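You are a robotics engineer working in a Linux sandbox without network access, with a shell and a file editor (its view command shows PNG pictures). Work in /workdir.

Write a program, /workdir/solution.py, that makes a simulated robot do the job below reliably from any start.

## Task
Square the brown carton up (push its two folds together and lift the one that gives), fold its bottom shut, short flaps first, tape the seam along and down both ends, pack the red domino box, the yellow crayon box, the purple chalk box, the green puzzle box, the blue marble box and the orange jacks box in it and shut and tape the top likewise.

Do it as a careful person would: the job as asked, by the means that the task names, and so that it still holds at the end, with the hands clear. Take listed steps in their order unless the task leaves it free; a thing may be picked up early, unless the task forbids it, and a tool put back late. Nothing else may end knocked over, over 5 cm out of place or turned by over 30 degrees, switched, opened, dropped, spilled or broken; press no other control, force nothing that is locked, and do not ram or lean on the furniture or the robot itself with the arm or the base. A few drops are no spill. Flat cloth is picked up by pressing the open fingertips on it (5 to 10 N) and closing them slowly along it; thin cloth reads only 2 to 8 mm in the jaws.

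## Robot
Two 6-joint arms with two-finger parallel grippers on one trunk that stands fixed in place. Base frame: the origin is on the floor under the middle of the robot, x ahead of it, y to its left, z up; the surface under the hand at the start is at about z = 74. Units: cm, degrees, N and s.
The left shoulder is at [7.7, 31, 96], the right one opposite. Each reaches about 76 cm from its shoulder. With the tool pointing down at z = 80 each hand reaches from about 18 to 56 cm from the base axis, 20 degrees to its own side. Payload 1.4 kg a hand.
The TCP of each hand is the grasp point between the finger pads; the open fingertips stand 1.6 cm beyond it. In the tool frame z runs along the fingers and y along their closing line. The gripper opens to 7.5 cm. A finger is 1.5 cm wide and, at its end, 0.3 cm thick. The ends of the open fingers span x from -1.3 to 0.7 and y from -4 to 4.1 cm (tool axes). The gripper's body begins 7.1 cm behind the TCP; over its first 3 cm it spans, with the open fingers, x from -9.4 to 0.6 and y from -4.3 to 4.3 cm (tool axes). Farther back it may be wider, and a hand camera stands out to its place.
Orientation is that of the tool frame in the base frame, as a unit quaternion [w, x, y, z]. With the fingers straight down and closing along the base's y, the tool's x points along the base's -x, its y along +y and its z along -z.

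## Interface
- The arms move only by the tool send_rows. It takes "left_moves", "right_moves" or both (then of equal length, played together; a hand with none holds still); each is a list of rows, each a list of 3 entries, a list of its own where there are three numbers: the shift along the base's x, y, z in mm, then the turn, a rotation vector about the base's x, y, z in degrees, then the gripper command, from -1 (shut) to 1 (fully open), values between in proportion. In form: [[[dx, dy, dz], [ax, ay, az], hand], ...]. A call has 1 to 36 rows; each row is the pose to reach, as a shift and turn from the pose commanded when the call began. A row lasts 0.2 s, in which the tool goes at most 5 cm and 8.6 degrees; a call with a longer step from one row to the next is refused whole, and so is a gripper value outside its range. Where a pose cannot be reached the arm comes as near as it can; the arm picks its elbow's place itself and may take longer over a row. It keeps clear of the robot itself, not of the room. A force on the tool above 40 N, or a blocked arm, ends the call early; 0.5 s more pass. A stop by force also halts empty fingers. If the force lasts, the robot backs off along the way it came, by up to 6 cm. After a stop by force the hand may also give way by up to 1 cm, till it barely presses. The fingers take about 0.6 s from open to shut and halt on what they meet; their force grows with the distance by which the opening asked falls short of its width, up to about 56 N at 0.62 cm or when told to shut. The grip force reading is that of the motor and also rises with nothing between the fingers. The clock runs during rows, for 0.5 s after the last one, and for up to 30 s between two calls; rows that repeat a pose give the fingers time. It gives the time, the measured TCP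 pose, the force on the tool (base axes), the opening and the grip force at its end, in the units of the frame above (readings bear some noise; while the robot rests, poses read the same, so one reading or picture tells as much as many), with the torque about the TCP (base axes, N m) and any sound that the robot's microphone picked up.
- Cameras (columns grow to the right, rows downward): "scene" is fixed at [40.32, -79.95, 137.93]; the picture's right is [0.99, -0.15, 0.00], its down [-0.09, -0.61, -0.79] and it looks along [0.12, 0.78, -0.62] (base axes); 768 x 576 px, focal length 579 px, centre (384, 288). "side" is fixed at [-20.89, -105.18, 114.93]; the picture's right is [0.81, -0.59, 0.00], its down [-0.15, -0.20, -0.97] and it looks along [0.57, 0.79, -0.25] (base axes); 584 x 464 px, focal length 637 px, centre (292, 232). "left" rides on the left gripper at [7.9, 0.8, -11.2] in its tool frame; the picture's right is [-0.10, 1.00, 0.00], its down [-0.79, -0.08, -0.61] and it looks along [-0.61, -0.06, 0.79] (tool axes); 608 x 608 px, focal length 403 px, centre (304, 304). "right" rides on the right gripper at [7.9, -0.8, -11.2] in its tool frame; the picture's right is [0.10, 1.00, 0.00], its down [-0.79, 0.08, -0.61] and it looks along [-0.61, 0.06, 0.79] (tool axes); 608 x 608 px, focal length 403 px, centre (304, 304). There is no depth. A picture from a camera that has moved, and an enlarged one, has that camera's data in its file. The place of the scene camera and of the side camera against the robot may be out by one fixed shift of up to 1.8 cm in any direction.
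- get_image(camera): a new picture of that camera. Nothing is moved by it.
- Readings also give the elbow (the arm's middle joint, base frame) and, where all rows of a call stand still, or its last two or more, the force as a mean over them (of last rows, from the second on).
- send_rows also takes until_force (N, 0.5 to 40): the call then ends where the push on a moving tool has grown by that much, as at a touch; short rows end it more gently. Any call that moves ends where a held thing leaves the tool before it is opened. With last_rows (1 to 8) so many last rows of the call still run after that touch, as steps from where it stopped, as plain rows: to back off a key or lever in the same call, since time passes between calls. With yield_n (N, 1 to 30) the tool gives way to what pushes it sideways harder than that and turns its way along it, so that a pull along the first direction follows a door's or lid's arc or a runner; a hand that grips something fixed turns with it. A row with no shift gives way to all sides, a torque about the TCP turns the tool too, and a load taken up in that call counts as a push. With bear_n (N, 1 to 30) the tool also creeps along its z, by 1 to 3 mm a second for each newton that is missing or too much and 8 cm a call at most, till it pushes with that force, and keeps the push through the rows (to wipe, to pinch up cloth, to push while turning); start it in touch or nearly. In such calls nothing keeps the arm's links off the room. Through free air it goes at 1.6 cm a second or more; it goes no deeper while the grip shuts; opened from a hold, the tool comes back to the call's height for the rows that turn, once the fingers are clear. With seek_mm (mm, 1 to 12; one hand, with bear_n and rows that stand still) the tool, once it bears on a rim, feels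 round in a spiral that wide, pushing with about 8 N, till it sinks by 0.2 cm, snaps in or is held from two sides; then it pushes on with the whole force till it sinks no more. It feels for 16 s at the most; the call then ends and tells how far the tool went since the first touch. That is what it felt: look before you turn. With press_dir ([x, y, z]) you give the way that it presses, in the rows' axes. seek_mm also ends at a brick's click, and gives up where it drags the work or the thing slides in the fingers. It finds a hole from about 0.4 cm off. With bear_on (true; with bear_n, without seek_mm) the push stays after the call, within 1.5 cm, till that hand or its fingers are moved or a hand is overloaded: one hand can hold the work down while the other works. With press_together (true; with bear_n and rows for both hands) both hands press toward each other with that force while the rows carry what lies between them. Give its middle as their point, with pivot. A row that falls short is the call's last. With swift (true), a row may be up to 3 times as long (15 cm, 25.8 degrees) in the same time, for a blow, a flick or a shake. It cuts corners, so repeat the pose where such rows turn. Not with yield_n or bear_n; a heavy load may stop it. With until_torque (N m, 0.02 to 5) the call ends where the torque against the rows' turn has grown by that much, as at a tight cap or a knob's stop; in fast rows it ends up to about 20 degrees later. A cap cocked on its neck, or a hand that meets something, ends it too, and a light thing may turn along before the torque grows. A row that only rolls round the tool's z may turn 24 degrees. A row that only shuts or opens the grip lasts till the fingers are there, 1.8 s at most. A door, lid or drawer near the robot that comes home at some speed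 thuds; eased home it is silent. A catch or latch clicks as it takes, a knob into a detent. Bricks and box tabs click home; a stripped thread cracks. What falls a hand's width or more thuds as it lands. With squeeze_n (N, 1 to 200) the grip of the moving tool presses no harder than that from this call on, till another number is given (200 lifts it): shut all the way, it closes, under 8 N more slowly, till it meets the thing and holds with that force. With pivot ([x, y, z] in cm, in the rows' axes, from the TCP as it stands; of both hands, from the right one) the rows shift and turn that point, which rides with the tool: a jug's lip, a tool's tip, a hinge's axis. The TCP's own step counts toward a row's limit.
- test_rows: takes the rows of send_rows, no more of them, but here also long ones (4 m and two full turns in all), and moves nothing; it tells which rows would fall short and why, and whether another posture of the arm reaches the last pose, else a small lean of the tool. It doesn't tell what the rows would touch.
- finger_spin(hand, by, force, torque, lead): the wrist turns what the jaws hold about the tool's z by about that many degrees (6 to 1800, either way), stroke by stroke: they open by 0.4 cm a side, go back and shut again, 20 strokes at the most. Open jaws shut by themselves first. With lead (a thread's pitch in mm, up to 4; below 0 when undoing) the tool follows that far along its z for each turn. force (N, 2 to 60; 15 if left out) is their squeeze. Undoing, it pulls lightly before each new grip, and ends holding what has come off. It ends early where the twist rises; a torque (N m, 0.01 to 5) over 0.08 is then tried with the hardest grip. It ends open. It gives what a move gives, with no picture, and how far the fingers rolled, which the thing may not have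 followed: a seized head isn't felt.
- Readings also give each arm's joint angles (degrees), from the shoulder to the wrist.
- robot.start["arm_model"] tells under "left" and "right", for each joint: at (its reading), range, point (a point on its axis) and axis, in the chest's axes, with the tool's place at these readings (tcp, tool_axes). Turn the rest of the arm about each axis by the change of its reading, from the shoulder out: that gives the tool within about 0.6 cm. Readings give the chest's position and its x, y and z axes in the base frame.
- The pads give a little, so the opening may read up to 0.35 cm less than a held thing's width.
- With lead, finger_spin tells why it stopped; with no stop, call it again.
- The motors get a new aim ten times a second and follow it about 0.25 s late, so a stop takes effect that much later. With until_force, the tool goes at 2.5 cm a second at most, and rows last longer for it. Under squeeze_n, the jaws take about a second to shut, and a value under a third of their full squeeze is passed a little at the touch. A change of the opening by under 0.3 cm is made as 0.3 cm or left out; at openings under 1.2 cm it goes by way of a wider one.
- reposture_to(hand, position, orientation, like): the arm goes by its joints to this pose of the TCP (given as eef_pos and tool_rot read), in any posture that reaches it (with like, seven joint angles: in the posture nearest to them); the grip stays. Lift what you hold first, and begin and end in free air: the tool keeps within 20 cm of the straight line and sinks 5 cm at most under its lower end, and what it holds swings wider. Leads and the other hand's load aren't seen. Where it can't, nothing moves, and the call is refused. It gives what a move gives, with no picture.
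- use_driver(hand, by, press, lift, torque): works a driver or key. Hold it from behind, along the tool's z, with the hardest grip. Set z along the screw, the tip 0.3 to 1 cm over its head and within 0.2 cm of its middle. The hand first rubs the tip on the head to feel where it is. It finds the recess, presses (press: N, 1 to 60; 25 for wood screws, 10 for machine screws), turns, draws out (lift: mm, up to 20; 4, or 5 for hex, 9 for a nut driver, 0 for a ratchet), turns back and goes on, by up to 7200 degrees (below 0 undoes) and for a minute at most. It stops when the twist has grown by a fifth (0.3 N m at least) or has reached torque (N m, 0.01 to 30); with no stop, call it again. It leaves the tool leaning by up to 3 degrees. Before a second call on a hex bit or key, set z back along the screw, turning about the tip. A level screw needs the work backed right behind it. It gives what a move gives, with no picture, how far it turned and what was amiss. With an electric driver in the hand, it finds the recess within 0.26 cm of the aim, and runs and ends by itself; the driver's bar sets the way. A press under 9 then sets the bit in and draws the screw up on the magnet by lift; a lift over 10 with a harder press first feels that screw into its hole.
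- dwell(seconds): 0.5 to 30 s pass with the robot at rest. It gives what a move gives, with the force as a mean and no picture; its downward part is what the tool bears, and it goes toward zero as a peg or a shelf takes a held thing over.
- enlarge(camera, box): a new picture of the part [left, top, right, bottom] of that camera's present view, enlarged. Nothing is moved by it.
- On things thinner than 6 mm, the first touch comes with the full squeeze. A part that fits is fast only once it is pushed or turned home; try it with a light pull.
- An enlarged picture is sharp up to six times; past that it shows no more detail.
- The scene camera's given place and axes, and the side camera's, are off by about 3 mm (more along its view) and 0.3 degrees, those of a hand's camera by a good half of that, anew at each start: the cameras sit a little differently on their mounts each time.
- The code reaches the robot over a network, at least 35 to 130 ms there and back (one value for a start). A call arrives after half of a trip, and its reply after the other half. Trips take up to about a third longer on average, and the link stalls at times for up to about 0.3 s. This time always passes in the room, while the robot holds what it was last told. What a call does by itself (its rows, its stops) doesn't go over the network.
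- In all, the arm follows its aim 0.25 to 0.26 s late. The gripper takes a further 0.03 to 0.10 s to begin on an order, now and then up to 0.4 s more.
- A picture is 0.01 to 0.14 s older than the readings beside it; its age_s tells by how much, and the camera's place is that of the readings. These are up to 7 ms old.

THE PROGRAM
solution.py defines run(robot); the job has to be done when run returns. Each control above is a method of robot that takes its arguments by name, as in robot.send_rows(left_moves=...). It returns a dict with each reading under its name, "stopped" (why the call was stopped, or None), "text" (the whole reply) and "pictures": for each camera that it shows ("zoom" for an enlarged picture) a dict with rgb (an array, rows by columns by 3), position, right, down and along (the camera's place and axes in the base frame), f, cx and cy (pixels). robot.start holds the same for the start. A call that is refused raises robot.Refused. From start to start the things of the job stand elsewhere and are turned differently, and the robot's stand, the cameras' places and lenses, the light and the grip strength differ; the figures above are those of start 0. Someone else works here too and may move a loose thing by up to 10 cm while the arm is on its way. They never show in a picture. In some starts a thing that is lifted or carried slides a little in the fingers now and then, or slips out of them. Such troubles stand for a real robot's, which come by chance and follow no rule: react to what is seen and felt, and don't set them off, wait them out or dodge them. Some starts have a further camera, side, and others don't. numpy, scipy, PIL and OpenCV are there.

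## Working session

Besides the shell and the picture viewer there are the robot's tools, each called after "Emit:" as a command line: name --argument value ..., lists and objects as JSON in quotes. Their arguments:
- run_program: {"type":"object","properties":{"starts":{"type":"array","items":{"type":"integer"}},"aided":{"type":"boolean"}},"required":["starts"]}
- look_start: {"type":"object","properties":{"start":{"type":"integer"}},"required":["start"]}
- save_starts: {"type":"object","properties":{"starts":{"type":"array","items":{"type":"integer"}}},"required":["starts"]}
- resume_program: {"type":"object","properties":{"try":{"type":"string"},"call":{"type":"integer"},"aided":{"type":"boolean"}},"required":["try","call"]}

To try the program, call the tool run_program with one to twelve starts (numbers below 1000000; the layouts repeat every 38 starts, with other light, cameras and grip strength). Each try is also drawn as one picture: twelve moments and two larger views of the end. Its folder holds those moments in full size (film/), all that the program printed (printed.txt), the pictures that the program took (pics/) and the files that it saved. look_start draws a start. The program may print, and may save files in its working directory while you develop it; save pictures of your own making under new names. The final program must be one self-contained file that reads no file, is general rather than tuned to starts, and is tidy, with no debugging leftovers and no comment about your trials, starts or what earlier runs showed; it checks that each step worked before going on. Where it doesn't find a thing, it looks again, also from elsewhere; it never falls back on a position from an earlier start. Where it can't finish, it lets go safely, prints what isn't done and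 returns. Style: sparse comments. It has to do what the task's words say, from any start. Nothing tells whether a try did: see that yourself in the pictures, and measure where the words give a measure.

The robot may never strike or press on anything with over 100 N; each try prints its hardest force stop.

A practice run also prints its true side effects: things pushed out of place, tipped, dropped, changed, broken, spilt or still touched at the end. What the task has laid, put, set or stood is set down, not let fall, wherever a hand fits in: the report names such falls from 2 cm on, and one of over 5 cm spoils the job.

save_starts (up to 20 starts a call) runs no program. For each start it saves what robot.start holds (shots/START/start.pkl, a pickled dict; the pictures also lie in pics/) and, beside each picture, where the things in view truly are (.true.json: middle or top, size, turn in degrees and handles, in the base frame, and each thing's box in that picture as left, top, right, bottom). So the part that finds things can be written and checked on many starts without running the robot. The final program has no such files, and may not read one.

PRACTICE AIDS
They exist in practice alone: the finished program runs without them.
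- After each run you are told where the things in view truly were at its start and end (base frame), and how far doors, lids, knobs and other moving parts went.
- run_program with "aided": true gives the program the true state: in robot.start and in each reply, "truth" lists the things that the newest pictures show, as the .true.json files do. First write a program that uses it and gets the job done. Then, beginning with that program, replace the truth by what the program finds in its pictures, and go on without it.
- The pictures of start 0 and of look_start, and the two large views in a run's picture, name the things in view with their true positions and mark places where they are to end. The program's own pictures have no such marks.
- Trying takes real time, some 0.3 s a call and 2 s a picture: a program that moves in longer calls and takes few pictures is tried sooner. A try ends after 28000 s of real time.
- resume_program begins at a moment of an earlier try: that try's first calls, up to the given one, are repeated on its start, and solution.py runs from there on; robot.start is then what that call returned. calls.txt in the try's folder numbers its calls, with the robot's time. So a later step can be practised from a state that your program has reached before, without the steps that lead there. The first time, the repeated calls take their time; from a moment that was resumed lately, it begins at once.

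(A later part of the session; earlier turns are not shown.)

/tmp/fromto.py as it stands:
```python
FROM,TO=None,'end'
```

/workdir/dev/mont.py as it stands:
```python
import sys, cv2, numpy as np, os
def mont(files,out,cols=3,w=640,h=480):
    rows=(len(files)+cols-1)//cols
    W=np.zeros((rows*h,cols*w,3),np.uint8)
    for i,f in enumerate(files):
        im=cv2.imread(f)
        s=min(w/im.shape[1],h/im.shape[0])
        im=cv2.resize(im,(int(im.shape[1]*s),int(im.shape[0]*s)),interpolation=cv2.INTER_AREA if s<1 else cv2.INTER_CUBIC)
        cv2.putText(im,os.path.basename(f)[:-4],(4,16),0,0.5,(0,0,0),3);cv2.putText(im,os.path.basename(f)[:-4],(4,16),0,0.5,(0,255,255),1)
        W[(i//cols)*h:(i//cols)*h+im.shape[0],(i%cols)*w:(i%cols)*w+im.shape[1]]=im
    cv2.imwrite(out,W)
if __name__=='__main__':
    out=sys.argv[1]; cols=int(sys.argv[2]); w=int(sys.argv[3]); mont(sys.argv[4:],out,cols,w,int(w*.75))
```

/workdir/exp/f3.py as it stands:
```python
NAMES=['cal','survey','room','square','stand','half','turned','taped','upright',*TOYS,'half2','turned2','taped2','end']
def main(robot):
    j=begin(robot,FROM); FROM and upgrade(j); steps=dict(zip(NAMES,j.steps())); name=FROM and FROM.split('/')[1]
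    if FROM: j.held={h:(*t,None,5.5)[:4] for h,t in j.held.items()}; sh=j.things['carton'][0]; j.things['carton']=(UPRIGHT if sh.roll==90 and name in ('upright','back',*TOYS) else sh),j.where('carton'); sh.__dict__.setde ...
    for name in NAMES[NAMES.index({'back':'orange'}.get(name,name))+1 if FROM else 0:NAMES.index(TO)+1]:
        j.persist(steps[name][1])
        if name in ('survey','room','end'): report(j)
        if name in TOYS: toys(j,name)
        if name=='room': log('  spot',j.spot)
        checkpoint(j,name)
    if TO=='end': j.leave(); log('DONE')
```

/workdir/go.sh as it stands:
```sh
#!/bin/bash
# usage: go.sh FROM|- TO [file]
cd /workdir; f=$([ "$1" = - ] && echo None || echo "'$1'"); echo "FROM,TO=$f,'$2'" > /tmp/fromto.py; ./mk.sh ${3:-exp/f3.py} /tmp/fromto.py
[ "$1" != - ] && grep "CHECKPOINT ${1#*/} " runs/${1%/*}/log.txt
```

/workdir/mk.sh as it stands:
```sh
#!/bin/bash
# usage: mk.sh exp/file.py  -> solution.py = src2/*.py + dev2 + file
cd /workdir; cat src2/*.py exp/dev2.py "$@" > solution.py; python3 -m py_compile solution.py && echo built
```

```bash
cd /workdir; cat src2/i_job.py
```

```text
# ---------------------------------------------------------------- the job

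LYING, UPRIGHT = carton(-180, 90, SHUT, OPEN), carton(90, 90, SHUT, OPEN)
LYING_PLACE = vec(48.6, -18.5)
# the angles at which the near, the short and the far upper flaps may be left standing
FLAP_STATES = [(0, 0, 0), (0, 30, 0), (0, 65, 0), (0, 75, 12), (0, 80, 28), (0, 85, 42), (0, 88, 53), (25, 88, 53), (42, 88, 42),
               (53, 88, 53), (90, 90, 90)]
# where in the carton each toy's inner lower edge is set down
SLOTS = {"red": (-5, 1.5, 0.7), "yellow": (-5, -2.1, 1.4), "purple": (5, -2.1, 1.4), "green": (5, 1.5, 0.7),
         "blue": (0, -1.7, 3.4), "orange": (0, 1.5, 4.3)}


class Job(Gunner):
    """The steps of the job."""

    inside, effort, flap_states = dict.fromkeys(TOYS, 0.0), 7, FLAP_STATES[:1]

    def make_room(self):
        """Chooses the place to work at, and clears it and the carton's way there."""
        edge = max(next((x for x in range(10, 50) if self.table.inset([(x, y, TABLE)]) > 0), 32) for y in (-8, -20))
        self.spot = vec(np.clip(edge + 11, 43, 49), -13)
        self.landing, self.berth = self.spot + (0, 0.8 * (self.spot[0] - 43)), vec(max(self.spot[0], 47), -24)
        start, end = self.where("carton"), placed(*self.berth, -90)
        self.zones = [block((-20 - 1.5 * t, 20 + 2.5 * t), (-13.5, 13.5), (-1, 9), None, blend(start, end, t))
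                      for t in np.linspace(0, 1, 5)]
        self.zones.append(block((-17, 20), (-14.5, 16), (-1, 9), None, placed(*self.spot, -90)))
        if self.in_the_way(*self.things["gun"]):
            self.stage_gun()
        for name in sorted(TOYS, key=lambda n: self.where(n)[0, 3]):
            if self.in_the_way(*self.things[name]):
                self.move_toy(name, lambda: self.waiting_places(name))
        self.zones = self.zones[-2:]

    def waiting_places(self, name):
        places = self.free_places(name, np.arange(24, 66, 3), np.arange(-4, 42, 3), (-60, -20, 20, 90), self.zones)
        base = self.bot.arm["left"].base
        places.sort(key=lambda p: max(45, np.linalg.norm(p[1][:3, 3] - base)) / 8 - min(p[0], 4.5) + abs(p[1][1, 0]))
        return [T for room, T in places[:60] if room > 1]

    def see_sleeve(self, guess, angles, reach):
        """Finds the carton on its long wall, and the angle of its end walls; the guess is for the lower wall's middle."""
        def attempt(views, angle, T, reach):
            return locate(views, carton(0, angle), T @ pose((WIDE * cosd(angle), 0, 0)), reach, 2 * reach)

        self.bot.stand_back(apply(guess, carton(0).corners[::3]))
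        views = [self.bot.view("scene", guess[:3, 3] + 6 * Z, 30)]
        seen = max((attempt(views, a, guess, reach) for a in angles), key=lambda s: s.merit)
        for step in (6, 3, 1):
            wall = seen.shape.wall
            T = seen.T @ pose((-WIDE * cosd(wall), 0, 0))
            others = [attempt(views, a, T, 0.5) for a in (wall - step, wall + step) if a > 1]
            seen = max([seen] + others, key=lambda s: s.merit)
        self.things["carton"] = seen.shape, seen.T
        if not seen.sure:
            self.see_carton([carton(0, a) for a in (2, 25, 50, 70, 90, 110)], reach=4, free=HANDS)
        return self.things["carton"][0].wall

    def square(self):
        """Holds the left fold, and lifts the right one up and over, far enough for the creases to take."""
        beyond = 140
        for least in (89, 89, 87, 85, 85):
            shape, T = self.things["carton"]
            wall = self.see_sleeve(T @ pose((-WIDE * cosd(shape.wall), 0, 0)), (2, 25, 50, 70, 90), 3)
            if least <= wall <= 98:
                return
            if wall < 8:
                self.things["carton"] = FLAT, self.where("carton")
                self.lay_out(self.berth)
            elif wall > 78:
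                beyond += 0.6 * (91 - wall)
            self.raise_fold(beyond)
        raise Failure("the carton does not stay square")

    def raise_fold(self, beyond):
        bot, (shape, T) = self.bot, self.things["carton"]
        C = T @ pose((-WIDE * cosd(shape.wall), 0, 0))
        u, v = C[:3, 0], C[:3, 1]
        flat, stay, low, slack, floor = shape.wall < 8, 0.0, 0.0, 0.0, 0.0

        def finger(x, z, lean):
            return reaching(apply(C, (x, 0, z)), aim(leaning(u, lean), -v))

        def holding(out=0.0, up=0.0):
            return finger(stay - 11 - out, low + up, 42)

        def fold_at(angle, lean=28):
            deep = np.interp(angle, (2, 30), (0, 1))
            T = finger(LONG + 2 * WIDE * cosd(angle) + 0.5 * deep + slack, floor + 2 * WIDE * sind(angle), lean)
            return shifted(T, T[:3, 2] * (0.3 + 1.2 * deep))

        def squeeze(force):
            return {"left": force * u - 3 * Z, "right": -force * u}

        beside = finger(28.5, 1.2, 28) if flat else shifted(fold_at(shape.wall), 2 * u)
        bot.jaws(left=0, right=0, rows=2)
        self.approach(left=holding(1.5, 6), right=shifted(beside, 4.5 * Z))
        bot.move(left=holding(1.5, 1.2), right=beside, step=1.5)
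        bot.settle(*HANDS)
        if flat:
            bot.move(left=holding(1.5), right=finger(28.5, 0, 28), push=each(-3 * Z), rows=3)
            floor, low = bot.miss("right")[2], bot.miss("left")[2]
            bot.move(right=finger(28.5, floor + 0.3, 28), push={"right": 0 * Z}, rows=2)
            bot.settle("right", within=0.15)
            bot.move(left=holding(), right=finger(26, floor + 0.3, 28), push=squeeze(4), rows=4)
            bot.press(**squeeze(9))
            stay, slack = bot.miss("left") @ u, bot.miss("right") @ u
            expect(abs(slack - stay) < 3, "the fingers have missed the carton's folds")
            bot.move(left=holding(), right=finger(26 + slack, floor + 2.8, 28), step=0.7)
            bot.press(**squeeze(18), rows=6)
            bot.press_together(28, rows=self.effort)
        else:
            bot.move(left=holding(1.5), push={"left": -3 * Z}, rows=3)
            bot.move(left=holding(), right=fold_at(shape.wall), rows=4)
        for angle, force in ((20, 17), (30, 14), (45, 8), (60, 4), (75, 2), (88, 2)):
            if angle > shape.wall:
                bot.move(right=fold_at(angle), push=squeeze(force if flat else min(force, 9)), step=1.0)
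                if flat and angle == 45 and (bot.miss("right") - bot.miss("left")) @ u > 0.8:
                    self.effort = 11
                    bot.move(right=fold_at(4), step=1.0)
                    raise Failure("the folds do not give")
                expect(np.linalg.norm(bot.miss("right")) < 4, "the fold does not rise")
        bot.move(right=fold_at(97, 45), push={"right": -2 * u - 2 * Z}, step=1)
        bot.press(right=-1.5 * u - 9 * Z)
        bot.move(left=[holding(2, 1), holding(7, 5), holding(16, 10)], push={"left": 0 * Z})
        for angle, lean, force in ((110, 40, 8), (122, 30, 6), (beyond, 20, 6)):
            bot.move(right=fold_at(min(angle, beyond), lean), push={"right": -u - force * Z}, step=1.0)
        bot.robot.dwell(seconds=6)
        bot.move(right=[fold_at(a, 25) for a in (125, 110, 95) if a < beyond], push={"right": -2 * Z}, step=1.5)
        bot.move(right=[shifted(fold_at(80, 25), 2 * u + Z), shifted(fold_at(80, 25), 5 * (u + Z))], push={"right": 0 * Z})
        self.things["carton"] = carton(0), shifted(C, -3 * u)

    def tumble(self, offset, after, place, quarter=90):
        """Clamps the end walls between three fingertips, lifts the carton and rolls its near side up."""
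        bot, (before, T) = self.bot, self.things["carton"]
        start = T @ pose(before.middle * Z + offset)
        end = placed(*place, -90) @ pose(after.middle * Z, rot(X, -quarter)) @ pose(offset)
        corners = apply(inv(start) @ T, before.corners)
        low = min((corners @ rot(X, -a)[2]).min() for a in np.linspace(0, quarter, 7))
        lifted = [shifted(F, (TABLE + 1.8 - low - F[2, 3]) * Z) for F in (start, end)]
        frames = [start] + [blend(*lifted, t) for t in np.linspace(0, 1, 7)] + [end]

        def grip(tilt, spin):
            toward = rot(X, -spin) @ Y
            return reaching(-(LONG + 0.3) * X, aim(X * cosd(tilt) + toward * sind(tilt), toward), vec(-1.3, 0, 1.6))

        def merit(G):
            room = min(self.clearance(apply(F @ G, outline(6.0)), ["carton"]) for F in (start, end))
            return min(bot.arm["left"].margin(*(F @ G for F in frames)) / 6, room, 2.5) + (start @ G)[2, 2] / 9

        G = max((grip(*angles) for angles in product((16, 22, 29, 35), (20, 28, 35, 43, 50))), key=merit)
        expect(merit(G) > 0, "the left hand has no room beside the carton")

        def hands(F, out, up=0.0):
            u, v = F[:3, 0], np.cross(Z, F[:3, 0])
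            R = aim(leaning(-u, 45), -v * cosd(15) + (Z - u) * sind(15) * sind(45))
            right = reaching(F[:3, 3] + u * (LONG + 0.3 + out) + up * Z, R, vec(0.7, 0, 1.6))
            return {"left": shifted(F @ G, up * Z - out * u), "right": right}

        def squeeze(F):
            return {"left": 6.3 * F[:3, 0], "right": -6.3 * F[:3, 0]}

        bot.jaws(left=5.6, right=0, rows=2)
        self.approach(**hands(start, 4, 2))
        bot.move(**hands(start, 1.2))
        bot.settle(*HANDS)
        bot.move(**hands(start, 0), push=squeeze(start), rows=6)
        out = (bot.miss("right") - bot.miss("left")) @ start[:3, 0] / 2
        expect(abs(out) < 1.5, "the fingers have missed the carton's end walls")
        for part in np.split(np.array(frames[1:-1]), (1, 3, 5)):
            bot.move(**{h: [hands(F, out)[h] for F in part] for h in HANDS}, push=squeeze(part[-1]), step=1, turn=3.5)
            if (bot.miss("right") - bot.miss("left")) @ part[-1][:3, 0] < -2.5:
                bot.move(**hands(part[-1], 4.5, 1), push=each(0 * Z), rows=5)
                raise Failure("the carton has slipped out of the hands")
        bot.move(**hands(end, out, -0.3), step=0.6)
        bot.move(**hands(end, 1.5, -0.3), push=each(0 * Z), rows=6)
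        bot.move(**hands(end, 4.5, 2))
        self.see_carton([after, before], placed(*place, -90), 3, 8, HANDS)
        expect(self.things["carton"][0] is after, "the carton has not turned over")

    def set_on_end(self, after):
        """Pinches the upper long flap of the lying carton, and rolls the carton onto its far end."""
        if self.things["carton"][0].roll:
            self.slide(LYING_PLACE, within=(1.4, 5))
        place = self.landing
        bot, arm, (before, T) = self.bot, self.bot.arm["left"], self.things["carton"]
        far, near = before.corners[:, 1].max(), before.corners[:, 1].min()
        pivots = T @ pose(far * Y), placed(*place, -90) @ pose(-(WIDE + BOARD) * Y)
        frames = [shifted(blend(*pivots, t * t), min(1.5, 9 * t, 9 - 9 * t) * Z) @ pose(R=rot(X, -90 * t)) @ pose(-far * Y)
                  for t in np.linspace(0, 1, 10)]

        def pinch(x, lean, deep):
            R = aim(Y * cosd(lean) + X * sind(lean), Y * sind(lean) - X * cosd(lean))
            return reaching((x, near + deep, 2 * WIDE + 1.5 * BOARD), R, vec(-0.3, 0, 1.2))

        def before_edge(G):
            raised = G @ pose(R=rot(X, 14 * np.sign(G[2, 1])))
            return shifted(raised, (near - 2.4 - G[1, 3]) * Y - X)

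        def merit(G):
            room, q = before.clearance(apply(G, outline(3.0))).min(), arm.ik(T @ before_edge(G))[0]
            margins = [arm.margin(T @ G) + 8, arm.margin(frames[-1] @ shifted(G, -4.5 * Y)), 4 * arm.from_trunk(q),
                       4 * arm.from_trunk(arm.ik(T @ G)[0])]
            return min(*margins, 6, 30 * room - 9) + G[1, 3] - near - abs(G[0, 3]) / 2

        G = max((pinch(*p) for p in product((1, 0, -2, -4), (45, 52, 60, 68), (2.6, 3.2, 4))), key=merit)
        clear = before_edge(G)
        bot.jaws(left=4.5, rows=2)
        self.approach(left=T @ clear)
        bot.settle("left")
        bot.move(left=T @ G, step=1.2)
        bot.settle("left", tries=1)
        bot.jaws(left=0, squeeze=30, rows=6)
        held = 0.1 < bot.width("left") < 1.2
        if held:
            bot.move(left=[F @ G for F in frames[1:]] + [shifted(frames[-1] @ G, -0.2 * Z)], step=1.2, turn=4)
        bot.jaws(left=3.5)
        bot.move(left=frames[-1] @ shifted(G, clear[:3, 3] - G[:3, 3]) if held else T @ clear, step=1.5)
        self.see_carton([after, before], placed(*place, -90), 3, 8, HANDS)
        expect(self.things["carton"][0] is after, "the carton has not come to stand")

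    def stand(self):
        shape = self.things["carton"][0]
        if shape.roll == 0:
            if abs(shape.wall - 90) > 8:
                self.square()
            self.set_on_end(carton(-90))

    def upper(self, near, short, far):
        """The standing carton's shape, with these angles of the flaps that are up."""
        if self.things["carton"][0].roll < 0:
            shape = carton(-90, 90, (near, short, far, short), OPEN)
        else:
            shape = carton(90, 90, SHUT, (far, short, near, short))
        shape.flaps = near, short, far
        return shape

    def hinges(self):
        shape, T = self.things["carton"]
        return shifted(T, (shape.middle + HINGE - 0.1) * Z)

    def spread_long_flaps(self, most):
        """Bends both long flaps outward, so that the short ones can pass between them."""
        bot, B = self.bot, self.hinges()
        u, v = B[:3, 0], B[:3, 1]

        def inside(hand, angle, up=0.0):
            s = bot.arm[hand].side
            p = apply(B, (-1.5 * s, -s * (WIDE - 0.8 + 6 * sind(angle)), 5.7 * cosd(angle) + up))
            return reaching(p, aim(leaning(s * u, 40), -s * u))

        bot.jaws(left=0, right=0, rows=2)
        self.approach(**both(inside, -20, 5))
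        bot.settle(*HANDS, tries=2)
        bot.move(**both(inside, -20), step=1.5)
        force = 2.0
        for angle in np.linspace(0, most, 4):
            bot.move(**both(inside, angle), push={"left": -force * v, "right": force * v}, step=0.8, rows=3)
            force = np.clip(force + 0.8 + 0.75 * (bot.miss("left") - bot.miss("right")) @ v, 1, 9)
        bot.move(**both(inside, -10), push=each(0 * Z), step=1)
        bot.move(**both(inside, -10, 5))
        self.see_carton(free=HANDS)

    def fold_short_flaps(self, most):
        for spread in (0, 16, 26):
            if spread:
                self.spread_long_flaps(spread)
            if self.push_short_flaps(most):
                return self.see_carton([self.upper(0, 65, 0)], reach=3)
            self.see_carton([self.upper(0, short, 0) for short in (0, 25)], reach=4, turn=10, free=HANDS)
        raise Failure("the short flaps do not fold")

    def push_short_flaps(self, most):
        """Pushes them in against each other; tells whether they went."""
        bot, B = self.bot, self.hinges()
        u = B[:3, 0]

        def inward(hand, angle):
            return bot.arm[hand].side * u * cosd(angle) - Z * sind(angle)

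        def on_flap(hand, angle, off=0.5, radius=5.8):
            s = bot.arm[hand].side
            p = apply(B, (-s * LONG, 0, -BOARD)) + radius * inward(hand, angle - 90) - off * inward(hand, angle)
< truncated lines 285-321 >
...far one covers it."""
            second, down = OTHER[first], each(1.5)
            bot.move(**both(pinch, 15, 10.5, beyond=2.2))
            bot.settle(*HANDS)
            bot.move(**both(pinch, 15, 5, beyond=1), step=1.2)
            for opening in (6, 5, 3.5, 1.5):
                bot.move(**both(pinch, 15, 0.6), opening={first: opening, second: max(opening, 3.5)},
                         push={h: -down[h] * Z for h in HANDS}, step=1, rows=4)
                down = {h: np.clip(down[h] + 3 * bot.miss(h)[2], 0, 9) for h in HANDS}
            for hand, angles in ((first, (22, 29, 36)), (second, (43, 51))):
                bot.jaws(**{hand: 0}, squeeze=25, rows=5)
                expect(0.1 < bot.width(hand) < 1.7, "the fingers have missed the far flap")
                for angle in angles:
                    bot.move(**both(pinch, angle, 0.6), push={h: -down[h] * Z for h in HANDS}, turn=3)
                    down = {h: np.clip(down[h] + 2.5 * bot.miss(h)[2], 2, 9) for h in HANDS}
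                    if bot.miss(first)[2] > 1.9:
                        bot.move(**both(pinch, 15, 0.6), push=each(0 * Z), turn=3)
                        bot.jaws(left=6, right=6)
                        bot.move(**both(pinch, 15, 5, beyond=1), step=1.2)
                        return False
            return True

        if ajar < 20:
            bot.jaws(left=6, right=6)
            order = HANDS if self.things["carton"][0].roll > 0 else HANDS[::-1]
            expect(any(map(turn_in, order)), "the far flap jams on the short ones")
            bot.move(left=bot.goal("left"), opening={"left": 2}, push={"left": 0 * Z, "right": -5 * Z}, rows=3)
            bot.move(left=[pinch("left", 51, 4, x=7.5, lean=45), end_grip(51)], step=1.2, turn=5)
        else:
            bot.jaws(left=3.5)
            self.approach(left=end_grip(ajar, 6), right=shifted(pin(73, 4), 5 * Z))
            bot.settle("left")
            bot.move(left=end_grip(ajar), step=1.2)
        bot.settle("left", tries=1)
        bot.jaws(left=0, squeeze=25, rows=5)
        gripped = 0.1 < bot.width("left") < 1.2
        self.flap_states = [state for state in self.flap_states if gripped or ajar < 20 or state[2] != ajar]
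        expect(gripped, "the fingers have missed the far flap's end")
        bot.press(left=-6 * Z, right=0 * Z)
        if ajar < 20:
            bot.jaws(right=2)
            bot.move(right=pinch("right", 51, 0.8, back=10), step=1.5)
        bot.move(left=end_grip(74), push={"left": -7 * Z}, turn=2.5)
        bot.jaws(right=0)
        self.see_carton([self.upper(0, 90, 74)], reach=3.5, turn=10)
        B = self.hinges()
        u, v = B[:3, 0], B[:3, 1]
        bot.move(right=[shifted(bot.goal("right"), 3 * Z), pin(73, 4)])
        bot.settle("right")
        bot.move(right=pin(73, 0.3), step=1)
        bot.press(right=-13 * Z - 1.0 * v + 1.5 * u, left=0 * Z)
        bot.move(left=shifted(end_grip(74), 1.1 * Z), opening={"left": 3}, rows=5)
        bot.move(left=shifted(end_grip(74, 5), 1.1 * Z), step=1.2)
        bot.move(right=pin(90, 0.3), push={"right": -17 * Z}, step=0.5)
        bot.move(left=shifted(end_grip(74, 5), 9 * Z))
        self.see_carton([self.upper(0, 90, 90)], reach=2.5)
        expect(self.pressing("right", 2.7, 2.5), "the far flap is not down")

    def pressing(self, hand, across, within):
        """Whether the fingertip lies on the shut flaps, this far beyond the seam."""
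        _, y, z = apply(inv(self.hinges()), self.bot.tip(hand))
        return abs(y - across) < within and abs(z - 0.6) < 1.3

    def fold_near_flap(self):
        """The left hand pushes it over, and ends pressing on both long flaps."""
        bot, B = self.bot, self.hinges()
        u, v, arm = B[:3, 0], B[:3, 1], bot.arm["left"]
        pinned, drift, more, limp = bot.miss("right") @ v, 0.0, 0.0, self.things["carton"][0].limp

        def on_flap(angle, off=0.0):
            R = rot(u, np.interp(angle, (0, 90), (20, 0))) @ aim(leaning(u, 40), -u)
            arm.tip = vec(0.5, -1.8 * np.sign(R[:, 1] @ v), 1.6)
            return reaching(apply(B, (-3, drift - WIDE, 0)) + rot(u, -angle) @ (5.9 * Z - (0.4 + off) * v), R, arm.tip)

        bot.jaws(left=3.6)
        bot.travel("left", shifted(on_flap(0, 1.5), 5 * Z))
        bot.settle("left")
        bot.move(left=on_flap(0, 1.5), step=1.5)
        for angle, force in ((0, 1), (10, 3.5), (20, 5.5), (32, 6.5), (45, 7.5), (60, 8.5), (75, 9.5), (90, 11)):
            way = rot(u, -angle) @ v
            push = (force + more) * way
            counter = -(push @ v) if limp else 0.5
            bot.move(left=on_flap(angle), push={"left": push, "right": counter * v - 19 * Z}, step=1, rows=3)
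            drift = np.clip(bot.miss("right") @ v - pinned, -0.7, 2.5)
            more = np.clip(more - 1.5 * (bot.tip("left") - apply(on_flap(angle), arm.tip)) @ way, -1, 5)
        arm.tip = FINGERTIP
        bot.press(left=-24 * Z, right=-3 * Z)
        bot.move(right=shifted(bot.goal("right"), 5 * Z + 3 * u), push={"right": 0 * Z}, step=1)
        self.see_carton([self.upper(90, 90, 90)], reach=2, free=["right"])
        expect(self.pressing("left", 0, 2), "the long flaps are not down")

    def hold_down(self):
        """The left hand presses on the seam near its left end."""
        bot, B = self.bot, self.hinges()
        T = reaching(apply(B, (-8.3, 0, 0.4)), aim(leaning(B[:3, 0], 40), -B[:3, 0]), vec(0.5, 0, 1.6))
        if bot.idle(["left"]):
            bot.jaws(left=3.6, rows=2)
            self.approach(left=shifted(T, 5 * Z))
        elif gap(bot.goal("left"), T)[0] > 2.5:
            bot.move(left=shifted(bot.goal("left"), 2 * Z), push={"left": 0 * Z}, step=0.6)
        else:
            return
        bot.move(left=shifted(T, 2.2 * Z))
        bot.move(left=T, push={"left": -18 * Z}, step=0.6)

    def tape_half(self, length):
        """Tapes the right end, and sees that the tape then reaches this far along the seam."""
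        bot = self.bot
        for force in (5, 6, 7):
            if not self.held:
                self.pick_gun()
            if bot.idle(["left"]):
                self.hold_down()
            self.strip(self.hinges(), force, self.hold_down)
            self.rest_gun()
            if length > 15:
                self.let_up()
            B = self.hinges()
            close = self.glance("right", apply(B, (6, 0, -2)), 30, B[:3, 0] - 0.4 * X, 45)
            views = self.see_carton([self.upper(90, 90, 90)], reach=2, views=[close] if close else [])
            down, along = self.tape_seen(self.hinges(), views)
            if down > 4 and along > length:
                return self.let_up()
        raise Failure("the tape does not stick")

    def let_up(self):
        if not self.bot.idle(["left"]):
            self.bot.move(left=shifted(self.bot.goal("left"), 4 * Z), push={"left": 0 * Z}, step=1)
            self.see_carton(free=HANDS)

    def fold_and_tape(self):
        """Folds the upper flaps down from where they stand, and lays the first strip."""
        near, short, far = self.things["carton"][0].flaps
        self.stage_gun()
        if self.things["carton"][0].limp:
            self.slide(self.landing, within=(3.5, 8))
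        else:
            self.slide(self.spot, within=(2, 6) if far < 20 else (4, 8))
        if near < 40:
            if short < 45:
                self.flap_states = FLAP_STATES[:3]
                self.fold_short_flaps(120)
            self.flap_states = FLAP_STATES[2:8]
            self.fold_far_flap(far)
            self.flap_states = FLAP_STATES[5:10]
            self.fold_near_flap()
        self.flap_states = FLAP_STATES[6:]
        self.tape_half(12)

    def tape_on(self):
        self.stage_gun()
        self.slide(self.spot, within=(3, 7))
        self.tape_half(20.5)

    def turn_over(self):
        if self.things["carton"][0].roll == -90:
            self.slide(self.spot, within=(4, 8))
            self.tumble(vec(0, -2.5, 1.8), LYING, LYING_PLACE)
        if self.things["carton"][0] is LYING:
            self.flap_states = FLAP_STATES[:1]
            self.set_on_end(UPRIGHT)

    def way_in(self, name):
        """The toy's poses from over the carton down to its place, where it stands on its inner edge."""
        x, side = SLOTS[name][0], np.sign(SLOTS[name][1])
        last = pose(SLOTS[name], rot(X, 21 * side)) @ pose(side * TOYS[name][1] / 2 * Y)
        poses = [pose((0.4 * x, 0, 19.5)), pose((0.85 * x, 0, 9)),
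                 pose(last[:3, 3] * (0.93, 0.55, 1) + 4 * Z, rot(X, 13 * side)), last]
        return [self.where("carton") @ P @ pose(R=rot(Z, 180 * (x < 0))) for P in poses]

    def stow(self, name):
        """Lowers the toy that the right hand holds into the carton, and takes the hand out."""
        bot, arm = self.bot, self.bot.arm["right"]
        self.approach(right=self.way_in(name)[0] @ arm.grip)
        way = [T @ arm.grip for T in self.way_in(name)]
        bot.creep("right", [blend(a, b, t) for a, b, ts in zip(way, way[1:], ((0.25, 0.6, 1), (1,), (0.4, 0.75))) for t in ts])
        bot.move(right=way[3], step=0.5, turn=2)
        expect(abs(bot.width("right") - TOYS[name][1]) < 0.6, f"the {name} box has left the hand")
        arm.weight = 0.0
        bot.press(right=-2 * Z, rows=3)
        bot.press(right=0 * Z, rows=1)
        bot.jaws(right=TOYS[name][1] + 0.9)
        del self.held["right"]
        arm.carry()
        bot.move(right=[shifted(way[3], -2.2 * way[3][:3, 2] + 0.5 * Z), way[2]], step=0.9)
        bot.move(right=way[1::-1], opening={"right": 1}, step=1.8)

    def look_inside(self):
        """The toys whose colour the carton shows more of than at the last look."""
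        T, before = self.where("carton"), self.inside
        view = self.glance("right", T[:3, 3] + 4 * Z, 29, T[:3, 0], 75)
        self.see_carton(reach=2, views=[view] if view else [])
        if view:
            within = (np.abs(apply(inv(self.where("carton")), CELLS)[..., :2]) < (LONG, WIDE)).all(-1)
            self.inside = {name: 0.25 * from_above(view, name, 4)[1][within].sum() for name in TOYS}
        return [name for name in TOYS if self.inside[name] > before[name] + 3]

    def find_fallen(self, name):
        shape, T = self.things["carton"]
        if name in TOYS and shape is UPRIGHT and gap(T, self.where(name))[0] < 16 and name in self.look_inside():
            del self.things[name]
        else:
            self.find(name)

    def pack(self, name):
        size = TOYS[name]
        grip, opening = toy_grip(size, 0, 24 if SLOTS[name][0] else 3, 0, 1.7), size[1] + 2

        def handy(T):
            return max((self.ease("right", slid(T, (0, 0, turn)) @ grip, opening, [name]), turn) for turn in (0, 180))

        def places():
            T = self.where("carton")
            found = self.free_places(name, np.arange(27, 54, 3), np.arange(-11, 11, 3), (0, 30, 60, 90, -40),
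                                     [block((-14, 14), (-11, 11), (-1, 9), None, T)])
            found.sort(key=lambda p: gap(p[1], placed(38, -3, 30))[0] + abs(yaw_of(p[1]) - 30) / 15 - min(p[0], 6))
            return (T for room, T in found[:80] if room > 2 and handy(T)[0] > 0.8)

        def plan():
            shape, T = self.things[name]
            ease, turn = handy(T)
            if ease < 0.2:
                raise Moved(f"the {name} box has moved")
            self.things[name] = shape, slid(T, (0, 0, turn))
            return grip, opening, np.eye(4)

        if name not in self.things:
            return
        self.slide(vec(np.clip(self.spot[0] - 4, 40, 43), -26), within=(2.5, 6))
        for _ in range(3):
            if self.things[name][0].size != size:
                self.draw_near(name)
        expect(self.things[name][0].size == size, f"the {name} box does not lie flat")
        if handy(self.where(name))[0] < 0.6:
            self.move_toy(name, places)
        self.take("right", name, plan, TOY_SQUEEZE, size[1], TOY_WEIGHT)
        self.stow(name)
        self.look_inside()

    def recover(self):
        """Lets go, and sees how the carton has been left."""
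        self.let_go()
        if self.table is None:
            return
        shape = self.things["carton"][0]
        if shape.roll == 0:
            shapes = [carton(0, wall) for wall in (2, 25, 50, 70, 90, 110)] + [carton(-90)]
        elif shape is LYING:
            shapes = [LYING, UPRIGHT]
        else:
            shapes = [self.upper(*f) for f in self.flap_states] + [LYING] * (shape.roll < 0 and shape.flaps[0] == 90)
        views = self.see_carton(shapes, reach=6, turn=30, free=HANDS)
        shape, T = self.things["carton"]
        if shape.roll % 180 and len(self.flap_states) > 1:
            views += filter(None, (self.glance(h, T[:3, 3] + shape.middle * Z, 40) for h in HANDS
                                   if all(view.camera != h for view in views)))
            seen = max((Sighting(views, self.upper(*f), T) for f in self.flap_states), key=lambda s: s.evidence)
            self.things["carton"] = seen.shape, seen.T

    def persist(self, step, *args):
        """Does a step; after a mishap, puts things in order and does it again."""
        mishaps = 0.0
        while True:
            try:
                if mishaps:
                    self.recover()
                return step(*args)
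            except Exception as trouble:
                mishaps += 0.5 if isinstance(trouble, Moved) else 1
                if mishaps >= 5:
                    raise

    def steps(self):
        def seal(end):
            return [(f"folding the {end} shut", self.fold_and_tape),
                    (f"turning the carton for the {end}'s second strip", lambda: self.slide(self.spot, half_turn=True)),
                    (f"taping the {end}'s second end", self.tape_on)]

        return [("finding the carton", self.calibrate), ("finding the other things", self.survey),
                ("making room", self.make_room), ("squaring the carton", self.square), ("standing it on end", self.stand),
                *seal("bottom"), ("turning it upright", self.turn_over),
                *[(f"packing the {name} box", lambda name=name: self.pack(name)) for name in TOYS],
                *seal("top"), ("putting the tape gun back", self.return_gun)]

    def leave(self):
        """Lets go of everything, and takes the hands clear."""
        for step in (self.let_go, self.return_gun, lambda: self.bot.stand_back(BENCH)):
            try:
                step()
            except Exception as trouble:
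                print("While clearing up:", trouble)


def run(robot):
    job = Job(robot)
    steps = job.steps()
    for i, (what, step) in enumerate(steps):
        try:
            job.persist(step)
        except Exception as trouble:
            print(f"Stopped: {trouble}. Not done: {', '.join(what for what, _ in steps[i:])}.")
            break
    else:
        print("The carton is packed and taped.")
    job.leave()
```

```bash
cd /workdir; ./go.sh 102_start16/stand half; grep CHECKPOINT runs/102_start18/log.txt runs/102_start13/log.txt
```

```text
built
CHECKPOINT stand call 180 t 285.5 real 238
runs/102_start18/log.txt:CHECKPOINT cal call 55 t 71.2 real 52
runs/102_start18/log.txt:CHECKPOINT survey call 71 t 98.3 real 76
runs/102_start18/log.txt:CHECKPOINT room call 92 t 132.9 real 102
runs/102_start18/log.txt:CHECKPOINT square call 155 t 228.1 real 180
runs/102_start18/log.txt:CHECKPOINT stand call 173 t 266.7 real 210
runs/102_start13/log.txt:CHECKPOINT cal call 59 t 97.4 real 71
runs/102_start13/log.txt:CHECKPOINT survey call 73 t 115.9 real 92
runs/102_start13/log.txt:CHECKPOINT room call 94 t 154.2 real 119
runs/102_start13/log.txt:CHECKPOINT square call 153 t 249.7 real 200
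runs/102_start13/log.txt:CHECKPOINT stand call 172 t 286.8 real 227
```

Emit:
resume_program --try "102_start16" --call 180 --aided true

```text
start 16: the program ran to its end; ended at 503 s after 177 calls; force stops 0; side effects: none; picture: runs/105_start16/film.png
truly, at the start (base frame, cm): red domino box middle [30.2, 3.6, 75.7], turned 127.0 degrees; brown carton inside top [23.5, -20.2, 81.8], turned -81.0 degrees; yellow crayon box middle [26.0, 18.4, 75.1], turned -28.0 degrees; purple chalk box middle [56.8, 9.6, 75.3], turned 17.0 degrees; green puzzle box middle [56.1, 28.6, 75.8], turned 104.0 degrees; blue marble box middle [42.8, 15.6, 75.8], turned -76.0 degrees; orange jacks box middle [35.1, 32.0, 75.5], turned 172.0 degrees; brown carton left top flap middle [34.7, -14.9, 74.8], turned to 0.0 degrees (shut 90.0, open 0.0); brown carton front top flap middle [35.7, -18.3, 74.2], turned to 0.0 degrees (shut 90.0, open 0.0); brown carton left wall middle [26.8, -16.1, 74.8], turned to 2.0 degrees (shut 90.0, open 0.0); pink gift tray middle [40.0, 62.8, 76.5], turned -90.0 degrees; brown carton back top flap middle [38.0, -33.1, 75.1], turned to 0.0 degrees (shut 90.0, open 0.0); brown carton left bottom flap middle [18.9, -17.4, 74.8], turned to 0.0 degrees (shut 90.0, open 0.0); brown carton back wall middle [29.8, -34.4, 75.1], turned to 178.0 degrees (shut 90.0, open 0.0); brown carton front bottom flap middle [19.1, -20.9, 74.2], turned to 0.0 degrees (shut 90.0, open 0.0); brown carton right top flap middle [38.2, -36.6, 74.4], turned to -0.0 degrees (shut 90.0, open 0.0)
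truly, at the end (base frame, cm): brown carton middle [35.9, -14.0, 86.1], turned -89.0 degrees; red domino box middle [24.0, 1.0, 75.7], turned -90.0 degrees; brown carton inside top [43.6, -13.8, 90.1], turned -89.0 degrees; yellow crayon box middle [26.0, 18.4, 75.1], turned -28.0 degrees; purple chalk box middle [56.8, 9.6, 75.3], turned 17.0 degrees; green puzzle box middle [56.1, 28.6, 75.8], turned 104.0 degrees; blue marble box middle [42.8, 15.6, 75.8], turned -76.0 degrees; orange jacks box middle [35.1, 32.0, 75.5], turned 172.0 degrees; brown carton front bottom flap middle [39.8, -13.9, 90.7], turned to 90.2 degrees (shut 90.0, open 0.0); brown carton right bottom flap middle [43.7, -21.1, 90.3], turned to 90.0 degrees (shut 90.0, open 0.0); brown carton right wall middle [43.8, -24.9, 86.1], turned to 90.9 degrees (shut 90.0, open 0.0); brown carton left bottom flap middle [43.5, -6.3, 90.3], turned to 90.0 degrees (shut 90.0, open 0.0); brown carton back bottom flap middle [47.5, -13.5, 90.7], turned to 90.3 degrees (shut 90.0, open 0.0); brown carton front top flap middle [36.0, -14.0, 77.8], turned to 1.0 degrees (shut 90.0, open 0.0); brown carton left wall middle [43.4, -2.5, 86.1], turned to 90.9 degrees (shut 90.0, open 0.0); brown carton right top flap middle [43.8, -24.9, 78.2], turned to -0.1 degrees (shut 90.0, open 0.0)
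truly, parts that move: brown carton left top flap turns from 90 (shut) to 0 (open) degrees: 0 at the start, -0.5 to 0 on the way, -0.5 at the end; brown carton front top flap turns from 90 (shut) to 0 (open) degrees: 0 at the start, 0 to 1.2 on the way, 1 at the end; brown carton left wall turns from 90 (shut) to 0 (open) degrees: 2 at the start, 2 to 135 on the way, 90.9 at the end; brown carton back top flap turns from 90 (shut) to 0 (open) degrees: 0 at the start, -1.9 to 14.1 on the way, 8.8 at the end; brown carton left bottom flap turns from 90 (shut) to 0 (open) degrees: 0 at the start, 0 to 120.2 on the way, 90 at the end; brown carton back wall turns from 90 (shut) to 0 (open) degrees: 178 at the start, 45 to 178 on the way, 89.1 at the end; brown carton front bottom flap turns from 90 (shut) to 0 (open) degrees: 0 at the start, -1.5 to 90.3 on the way, 90.2 at the end; brown carton right top flap turns from 90 (shut) to 0 (open) degrees: -0 at the start, -0.1 to -0 on the way, -0.1 at the end
```

```bash
cd /workdir; d=runs/$(ls runs | tail -1); echo $d; grep -E "CHECKPOINT|!!|tape " $d/log.txt | cut -c1-200; sed -n 283,323p src2/i_job.py
```

```text
runs/105_start16
  !! RESUME True fold_and_tape:2311>fold_far_flap:2210 stopped in row 10 (left hand): {'left': array([-0.3, -0.1, -0.3]), 'right': array([0.1, 0.3, 0.2])} {'left': array([-0.3, -0. , -0.5]), 'right': 
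  tape [ 6.8 15.8] rips 10 True
CHECKPOINT half call 357 t 502.8 real 495
            s = bot.arm[hand].side
            p = apply(B, (-s * LONG, 0, -BOARD)) + radius * inward(hand, angle - 90) - off * inward(hand, angle)
            return reaching(p, aim(leaning(s * u, np.interp(angle, (0, 45, 90, 135), (56, 40, 32, 22))), -s * u))

        bot.jaws(left=5, right=5, rows=2)
        self.approach(**both(on_flap, 0, 4))
        bot.settle(*HANDS)
        bot.move(**both(on_flap, 0))
        force = 2.0
        for angle in [*range(12, most, 16), most]:
            bot.move(**both(on_flap, angle), push={h: force * inward(h, angle) for h in HANDS}, step=1)
            lags = [-bot.miss(h) @ inward(h, angle) for h in HANDS]
            if np.mean(lags) > 1.6 or max(lags) > 2.8:
                break
            force = np.clip(force + 1.5 * np.mean(lags) + 0.3, 1, 8)
        back = [a for a in (90, 60) if a < angle] or [angle]
        bot.move(**{h: [on_flap(h, a) for a in back] for h in HANDS}, push=each(0 * Z), step=1.5)
        bot.move(**(both(on_flap, 30, 2, 9) if angle > 70 else both(on_flap, 0, 3, 7)))
        return angle > 100

    def fold_far_flap(self, ajar):
        """Both hands pinch it at its root and turn it in; the right hand ends pressing it down."""
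        bot, B = self.bot, self.hinges()
        u, v = B[:3, 0], B[:3, 1]

        def pinch(hand, angle, radius, x=5.8, lean=32, beyond=0.0, back=0.0, off=0.0, tilt=None):
            s = bot.arm[hand].side
            R = rot(u, angle if tilt is None else tilt) @ aim(leaning(s * u, lean), -s * u)
            p = apply(B, (-s * x, WIDE + beyond, 0)) + rot(u, angle) @ (radius * Z + off * v)
            return reaching(p - back * R[:, 2], R)

        def end_grip(angle, back=0.0):
            return pinch("left", angle, 5.5, x=8.2, lean=74, back=back)

        def pin(angle, off):
            return pinch("right", angle, 5.0, x=1.5, lean=45, off=off, tilt=5)

        def turn_in(first):
            """One hand pinches first; the other keeps its short flap down until the far one covers it."""
            second, down = OTHER[first], each(1.5)
            bot.move(**both(pinch, 15, 10.5, beyond=2.2))
```

```bash
cd /workdir; cat src2/h_gun.py; ls runs/102_start10 | head -100 | tr '\n' ' '
```

```text
# ---------------------------------------------------------------- the tape gun

TAPING_GRIP = pose(HANDLE, aim(leaning(X, 15), X))


def handle_grips():
    """Grips from above for carrying the gun, the steadiest first."""
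    for flip, lean, along in product((1, -1), (15, 28, 40, 50, 0, -15, -30, -42), (-9.5, -11.5, -14, -16.5)):
        corner = vec(0.7 if lean * flip >= 0 else -1.3, 0, 1.6)
        grip = reaching((along, HANDLE[1], 0.7), aim(leaning(X, lean), -flip * X), corner)
        if GUN.parts[0].outside(apply(grip, outline(2.2))).min() > 0.3 and grip[0, 3] > -17:
            yield grip


CARRYING_GRIPS = sorted(handle_grips(), key=lambda grip: grip[0, 3] < -16)


class Gunner(Handler):
    """Moves the tape gun, and lays tape with it."""

    def gun_grips(self, T, least=0.0, among=CARRYING_GRIPS):
        return [grip for grip in among if self.ease("right", T @ grip, 5.5, ["gun"]) >= least]

    def move_gun(self, places):
        """Carries the gun to the first of these places that one grip serves, or else to where it is easier to take."""
        now = self.where("gun")
        grips = {least: self.gun_grips(now, least) for least in (0.5, 0)}
        if not grips[0]:
            return self.draw_near("gun")

        def first(places):
            return next(((grip, T) for T in places for least in grips for grip in self.gun_grips(T, least, grips[least])), None)

        def halfway():
            found = self.free_places("gun", (38, 44, 50), (-48, -54, -60), range(-60, 61, 20))
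            found.sort(key=lambda p: abs(yaw_of(p[1]) + 25) / 10 - min(p[0], 4))
            return (T for room, T in found if room > 1.5 and gap(T, now)[1] > 15)

        choice = first(places) or first(halfway())
        expect(choice, "there is no place within reach for the tape gun")
        self.take("right", "gun", self.as_planned("gun", choice[0], 5.5), 200, 2.2, GUN_WEIGHT)
        self.put("right", choice[1], 5.5)
        self.see_gun()

    def tip_gun_over(self):
        """Pushes the gun, which stands on an edge, over onto its plate."""
        bot, (shape, T) = self.bot, self.things["gun"]
        way = -(T @ shape.frame)[:3, 2]
        path = self.poking("right", [apply(T @ shape.frame, 7.8 * Z) + 3.4 * Z], [])
        expect(path, "the fallen tape gun is out of reach")
        bot.jaws(right=0, rows=2)
        bot.make_way("right", path[0])
        bot.travel("right", shifted(path[0], 5 * Z - 2 * way))
        bot.move(right=path[0], step=1.5)
        bot.move(right=shifted(path[0], 8.5 * way), step=0.7)
        bot.move(right=shifted(path[0], 4 * way + 7 * Z))
        self.things["gun"] = GUN, shifted(T, 8 * way)
        self.find("gun")

    def turn_gun_up(self):
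        """Takes the gun, which lies hub down, by its handle and stands it on the rim of its roll."""
        (shape, now), edge = self.things["gun"], tape_gun(-100, 5)
        grips = [shape.frame @ turned(G, rot(X, 180), (0, HANDLE[1], 2.9)) for G in CARRYING_GRIPS]
        grips = [G for G in grips if self.ease("right", now @ G, 5.5, ["gun"]) >= 0]
        places = self.free_places("gun", np.arange(32, 66, 4), np.arange(-72, -30, 4), range(0, 360, 20), shape=edge)
        places.sort(key=lambda p: np.linalg.norm(p[1][:2, 3] - (45, -55)) - 3 * min(p[0], 7))
        ends = [T @ edge.frame @ inv(shape.frame) for room, T in places if room > 3]
        grip, end = next(((G, T) for least in (0.5, 0) for T in ends for G in grips[:4]
                          if self.ease("right", T @ G, 7.5, ["gun"]) >= least), (None, None))
        if grip is None:
            return self.draw_near("gun")
        self.take("right", "gun", self.as_planned("gun", grip, 5.5), 200, 2.2, GUN_WEIGHT)
        self.put("right", end, 7.5, away=Z - 7 * (end @ grip)[:3, 2])
        self.find("gun")

    def right_gun(self):
        for _ in range(6):
            if self.things["gun"][0] is GUN:
                return
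            self.turn_gun_up() if self.things["gun"][0].roll == 180 else self.tip_gun_over()
        raise Failure("the tape gun does not come to lie on its plate")

    def see_gun(self):
        seen = locate([self.bot.view("right")], GUN, self.where("gun"), 3, 15)
        if seen.sure:
            self.things["gun"] = GUN, seen.T
        else:
            self.find("gun")

    def gun_ready(self, T, least=0.0):
        return self.ease("right", T @ TAPING_GRIP, 5.5, ["gun"]) >= least and not self.in_the_way(GUN, T)

    def stage_gun(self):
        """Lays the gun out of the way, turned so that the wrist can take it for taping."""
        for _ in range(6):
            self.right_gun()
            now = self.where("gun")
            if self.gun_ready(now):
                return
            places = self.free_places("gun", np.arange(32, 66, 3), np.arange(-76, -44, 3), (10, 22, 35, -110, -125), self.zones)
            near = self.gun_home if gap(now, self.gun_home)[0] > 12 else now
            places.sort(key=lambda p: gap(p[1], near)[0] + gap(p[1], near)[1] / 8 - 3 * min(p[0], 4))
            self.move_gun(T for least in (0.9, 0.3) for room, T in places if room > 1.5 and self.gun_ready(T, least))
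        raise Failure("the tape gun cannot be laid ready")

    def return_gun(self):
        if self.gun_home is None:
            return
        for _ in range(6):
            self.right_gun()
            off = gap(*(T @ pose((-4, -1, 0)) for T in (self.where("gun"), self.gun_home)))
            if off[0] < 2 and off[1] < 10:
                return
            self.move_gun([self.gun_home])
        raise Failure("the tape gun is not back in its place")

    def pick_gun(self):
        def plan():
            if self.things["gun"][0] is not GUN or not self.gun_ready(self.where("gun")):
                raise Moved("the tape gun has moved")
            return TAPING_GRIP, 5.5, np.eye(4)

        self.take("right", "gun", plan, 200, 2.2, GUN_WEIGHT)
        self.sit_gun(self.bot.arm["right"].grip)

    def rest_gun(self):
        self.put("right", *self.held["right"][2:])
        self.see_gun()

    def sit_gun(self, grip):
        self.bot.arm["right"].carry(GUN, grip, GUN_WEIGHT, apply(inv(grip), ROLLER))

    def see_gun_held(self):
        """Sees how the gun, held upright, sits between the pads."""
        bot, arm = self.bot, self.bot.arm["right"]
        views = [bot.view("right")]
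        tool = bot.read("right")
        guess = tool @ inv(arm.grip)
        views.append(bot.view("scene", guess[:3, 3], 20))

        def slip(T, x):
            return nudged(tool, x) @ inv(tool) @ T

        def fit(x, z, turn):
            start = slip(guess, vec(x, 0, z, 0, turn, 0))
            return Sighting(views, GUN, start, (1.2, 0.8, 0.5, 0.3, 0.2), slip, (0.5, 0.15, 0.5, 1.5, 5, 1.5))

        seen = max((fit(*x) for x in product((0, -1.2, 1.2), (0, -0.8, 0.8), (0, -7, 7, -16, 16))),
                   key=lambda s: s.share + min(s.count, 80) / 200 - 0.01 * gap(s.T, guess)[1])
        expect(seen.share > 0.5 and seen.count > 25, "the tape gun is not to be seen in the hand")
        self.sit_gun(inv(seen.T) @ tool)

    def strip(self, B, force, midway):
        """Rolls tape up the right end wall and along the seam to past its middle. B lies amid the upper hinges."""
        bot, arm, u = self.bot, self.bot.arm["right"], B[:3, 0]
        wall, top, aside = LONG + BOARD + 0.9, 1.3, 0.0

        def roller_at(x, z, tilt):
            down, axle = leaning(-u, tilt), np.cross(u, Z)
            R = np.column_stack([down, np.cross(axle, down), axle])
            return reaching(apply(B, (x, aside, z)), R, ROLLER) @ arm.grip

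        def go(x, z, tilt=12, push=(0, 0), step=0.6, rows=2, steer=0.6):
            nonlocal aside
            pushes = {"right": push[0] * u + push[1] * Z, "left": bot.arm["left"].push[2] * Z - 0.6 * push[0] * u}
            bot.move(right=roller_at(x, z, tilt), push=pushes, step=step, turn=4, rows=rows)
            at = apply(inv(B), bot.tip("right"))
            aside = np.clip(aside - steer * at[1], -2, 2)
            return at

        def up_the_wall():
            go(wall + 2.5, -6.2, step=1.5, steer=0)
            bot.settle("right")
            bot.heard = ""
            edge, ahead = go(wall, -6.2, push=(-1, 0))[0], 0.0
            for z, share in ((-6.4, 0.6), (-6.4, 1), (-4.6, 1), (-3, 1), (-1.6, 1), (-0.5, 0.9), (top - 0.9, 0.7)):
                at = go(np.clip(edge, wall - 2, wall + 2), z - ahead, push=(-share * force, share * (z < 0)))
                if at[2] > 0:
                    break
                edge, ahead = at[0], np.clip(ahead + 0.7 * (at[2] - z) * (z > -6), -1, 2)
                expect(abs(edge - wall) < 2.5, "the roller is not on the carton's wall")
            return edge

        bot.travel("right", roller_at(wall + 6, -5, 12), step=2.5)
        self.see_gun_held()
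        for shift in (0, 1.5, -3):
            B, aside = B @ pose(shift * Y), 0.0
            edge = up_the_wall()
            if "rip" in bot.heard:
                go(edge - 0.2, top + 1.1, push=(-0.5, 0))
                go(edge - 2.1, top + 0.9)
                at = go(edge - 2.1, top, push=(-1, -force - 1), rows=5)
                for x, tilt in ((8.5, 15), (6.5, 15), (4.5, 15), (2, 22), (0, 25), (-2, 25)):
                    expect(at[2] > -1.5, "the roller is not on the carton")
                    if x == 2:
                        midway()
                    rips = bot.heard.count("rip")
                    at = go(x, np.clip(at[2], top - 1, top + 1), tilt, push=(-1.5, -force - 3))
                    force = min(force + (bot.heard.count("rip") == rips), 8)
                go(at[0], at[2], 30, steer=0, rows=4)
                go(at[0], at[2] + 4, 35, steer=0, step=1)
                go(8, 10, 30, step=2, steer=0)
                break
            go(edge, -1, steer=0)
            go(edge + 2.5, -1, steer=0, step=1)
        go(19, 7, 20, step=2, steer=0)
        self.see_gun_held()

    def tape_seen(self, B, views):
        """How far tape runs from the top's right edge: down the end wall, and along the seam."""
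        runs = []
        for way, normal, length in ((-Z, X, 7), (-X, Z, 21.5)):
            steps = np.arange(0.8, length, 0.5)
            line = apply(B, (LONG + BOARD) * X + steps[:, None, None] * way + np.outer((-4.5, -1.1, 1.1, 4.5), Y))
            taped = np.zeros(len(steps), bool)
            for view in views:
                if unit(apply(inv(B), view.T[:3, 3]) - LONG * X) @ normal > 0.15:
                    pixels = view.project(line)
                    tint = np.log(view.sample(view.rgb, pixels) + 0.01) @ (1, 0, -1)
                    card = np.where(view.sample(view.free, pixels[:, ::3]) > 0.99, tint[:, ::3], 9).min(1)
                    middle = np.where(view.sample(view.free, pixels[:, 1:3]) > 0.99, tint[:, 1:3], 0).max(1)
                    taped |= (middle > card + 0.2) & (card > 0.1)
            bare = ~(taped[:-1] | taped[1:])
            runs.append(steps[np.append(bare, True).argmax()])
        return runs
blue.ck cal.ck calls.txt end.ck film film.png green.ck half.ck half2.ck joints.pk log.txt orange.ck pics printed.txt purple.ck red.ck room.ck s001_search_scene.pk s001_search_scene.png s002_calibrate_scene.pk s002_calibrate_scene.png s003_calibrate_scene.pk s003_calibrate_scene.png s004_calibrate_left.pk s004_calibrate_left.png s005_calibrate_left.pk s005_calibrate_left.png s006_calibrate_left.pk s006_calibrate_left.png s007_calibrate_left.pk s007_calibrate_left.png s008_calibrate_left.pk s008_calibrate_left.png s009_calibrate_left.pk s009_calibrate_left.png s010_calibrate_left.pk s010_calibrate_left.png s011_calibrate_left.pk s011_calibrate_left.png s012_calibrate_right.pk s012_calibrate_right.png s013_calibrate_right.pk s013_calibrate_right.png s014_calibrate_right.pk s014_calibrate_right.png s015_calibrate_right.pk s015_calibrate_right.png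 s016_calibrate_right.pk s016_calibrate_right.png s017_calibrate_right.pk s017_calibrate_right.png s018_calibrate_right.pk s018_calibrate_right.png s019_calibrate_right.pk s019_calibrate_right.png s020_calibrate_scene.pk s020_calibrate_scene.png s021_survey_scene.pk s021_survey_scene.png s022_survey_scene.pk s022_survey_scene.png s023_survey_right.pk s023_survey_right.png s024_survey_right.pk s024_survey_right.png s025_survey_left.pk s025_survey_left.png s026_survey_left.pk s026_survey_left.png s027_take_right.pk s027_take_right.png s028_see_gun_right.pk s028_see_gun_right.png s029_take_left.pk s029_take_left.png s030_see_sleeve_scene.pk s030_see_sleeve_scene.png s031_approach_scene.pk s031_approach_scene.png s032_approach_left.pk s032_approach_left.png s033_approach_right.pk s033_approach_right.png s034_see_carton_scene.pk s034_see_carton_scene.png s035_approach_scene.pk s035_approach_scene.png s036_approach_left.pk s036_approach_left.png s037_approach_right.pk s037_approach_right.png s038_see_sleeve_scene.pk s038_see_sleeve_scene.png s039_approach_scene.pk s039_approach_scene.png s040_approach_left.pk s040_approach_left.png s041_see_carton_scene.pk s041_see_carton_scene.png s042_approach_scene.pk 
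```

```bash
cd /workdir; python3 dev/mont.py pics/a.png 2 600 runs/102_start10/s056*right.png runs/102_start10/s064*right.png runs/102_start10/s072*right.png runs/102_start10/s080*right.png; grep -n "tape " runs/102_start10/log.txt
```

```text
20:  tape [ 0.8 14.8] rips 8 True
24:  tape [ 0.8 14.8] rips 8 True
28:  tape [ 0.8 14.8] rips 9 True
29:  !! FAIL fold_and_tape:2306>tape_half:2282 the tape does not stick
34:  tape [ 6.3 15.8] rips 8 True
45:  tape [ 6.3 21.3] rips 10 True
77:  tape [ 6.8 15.8] rips 11 True
95:  tape [ 6.8 21.3] rips 11 True
```

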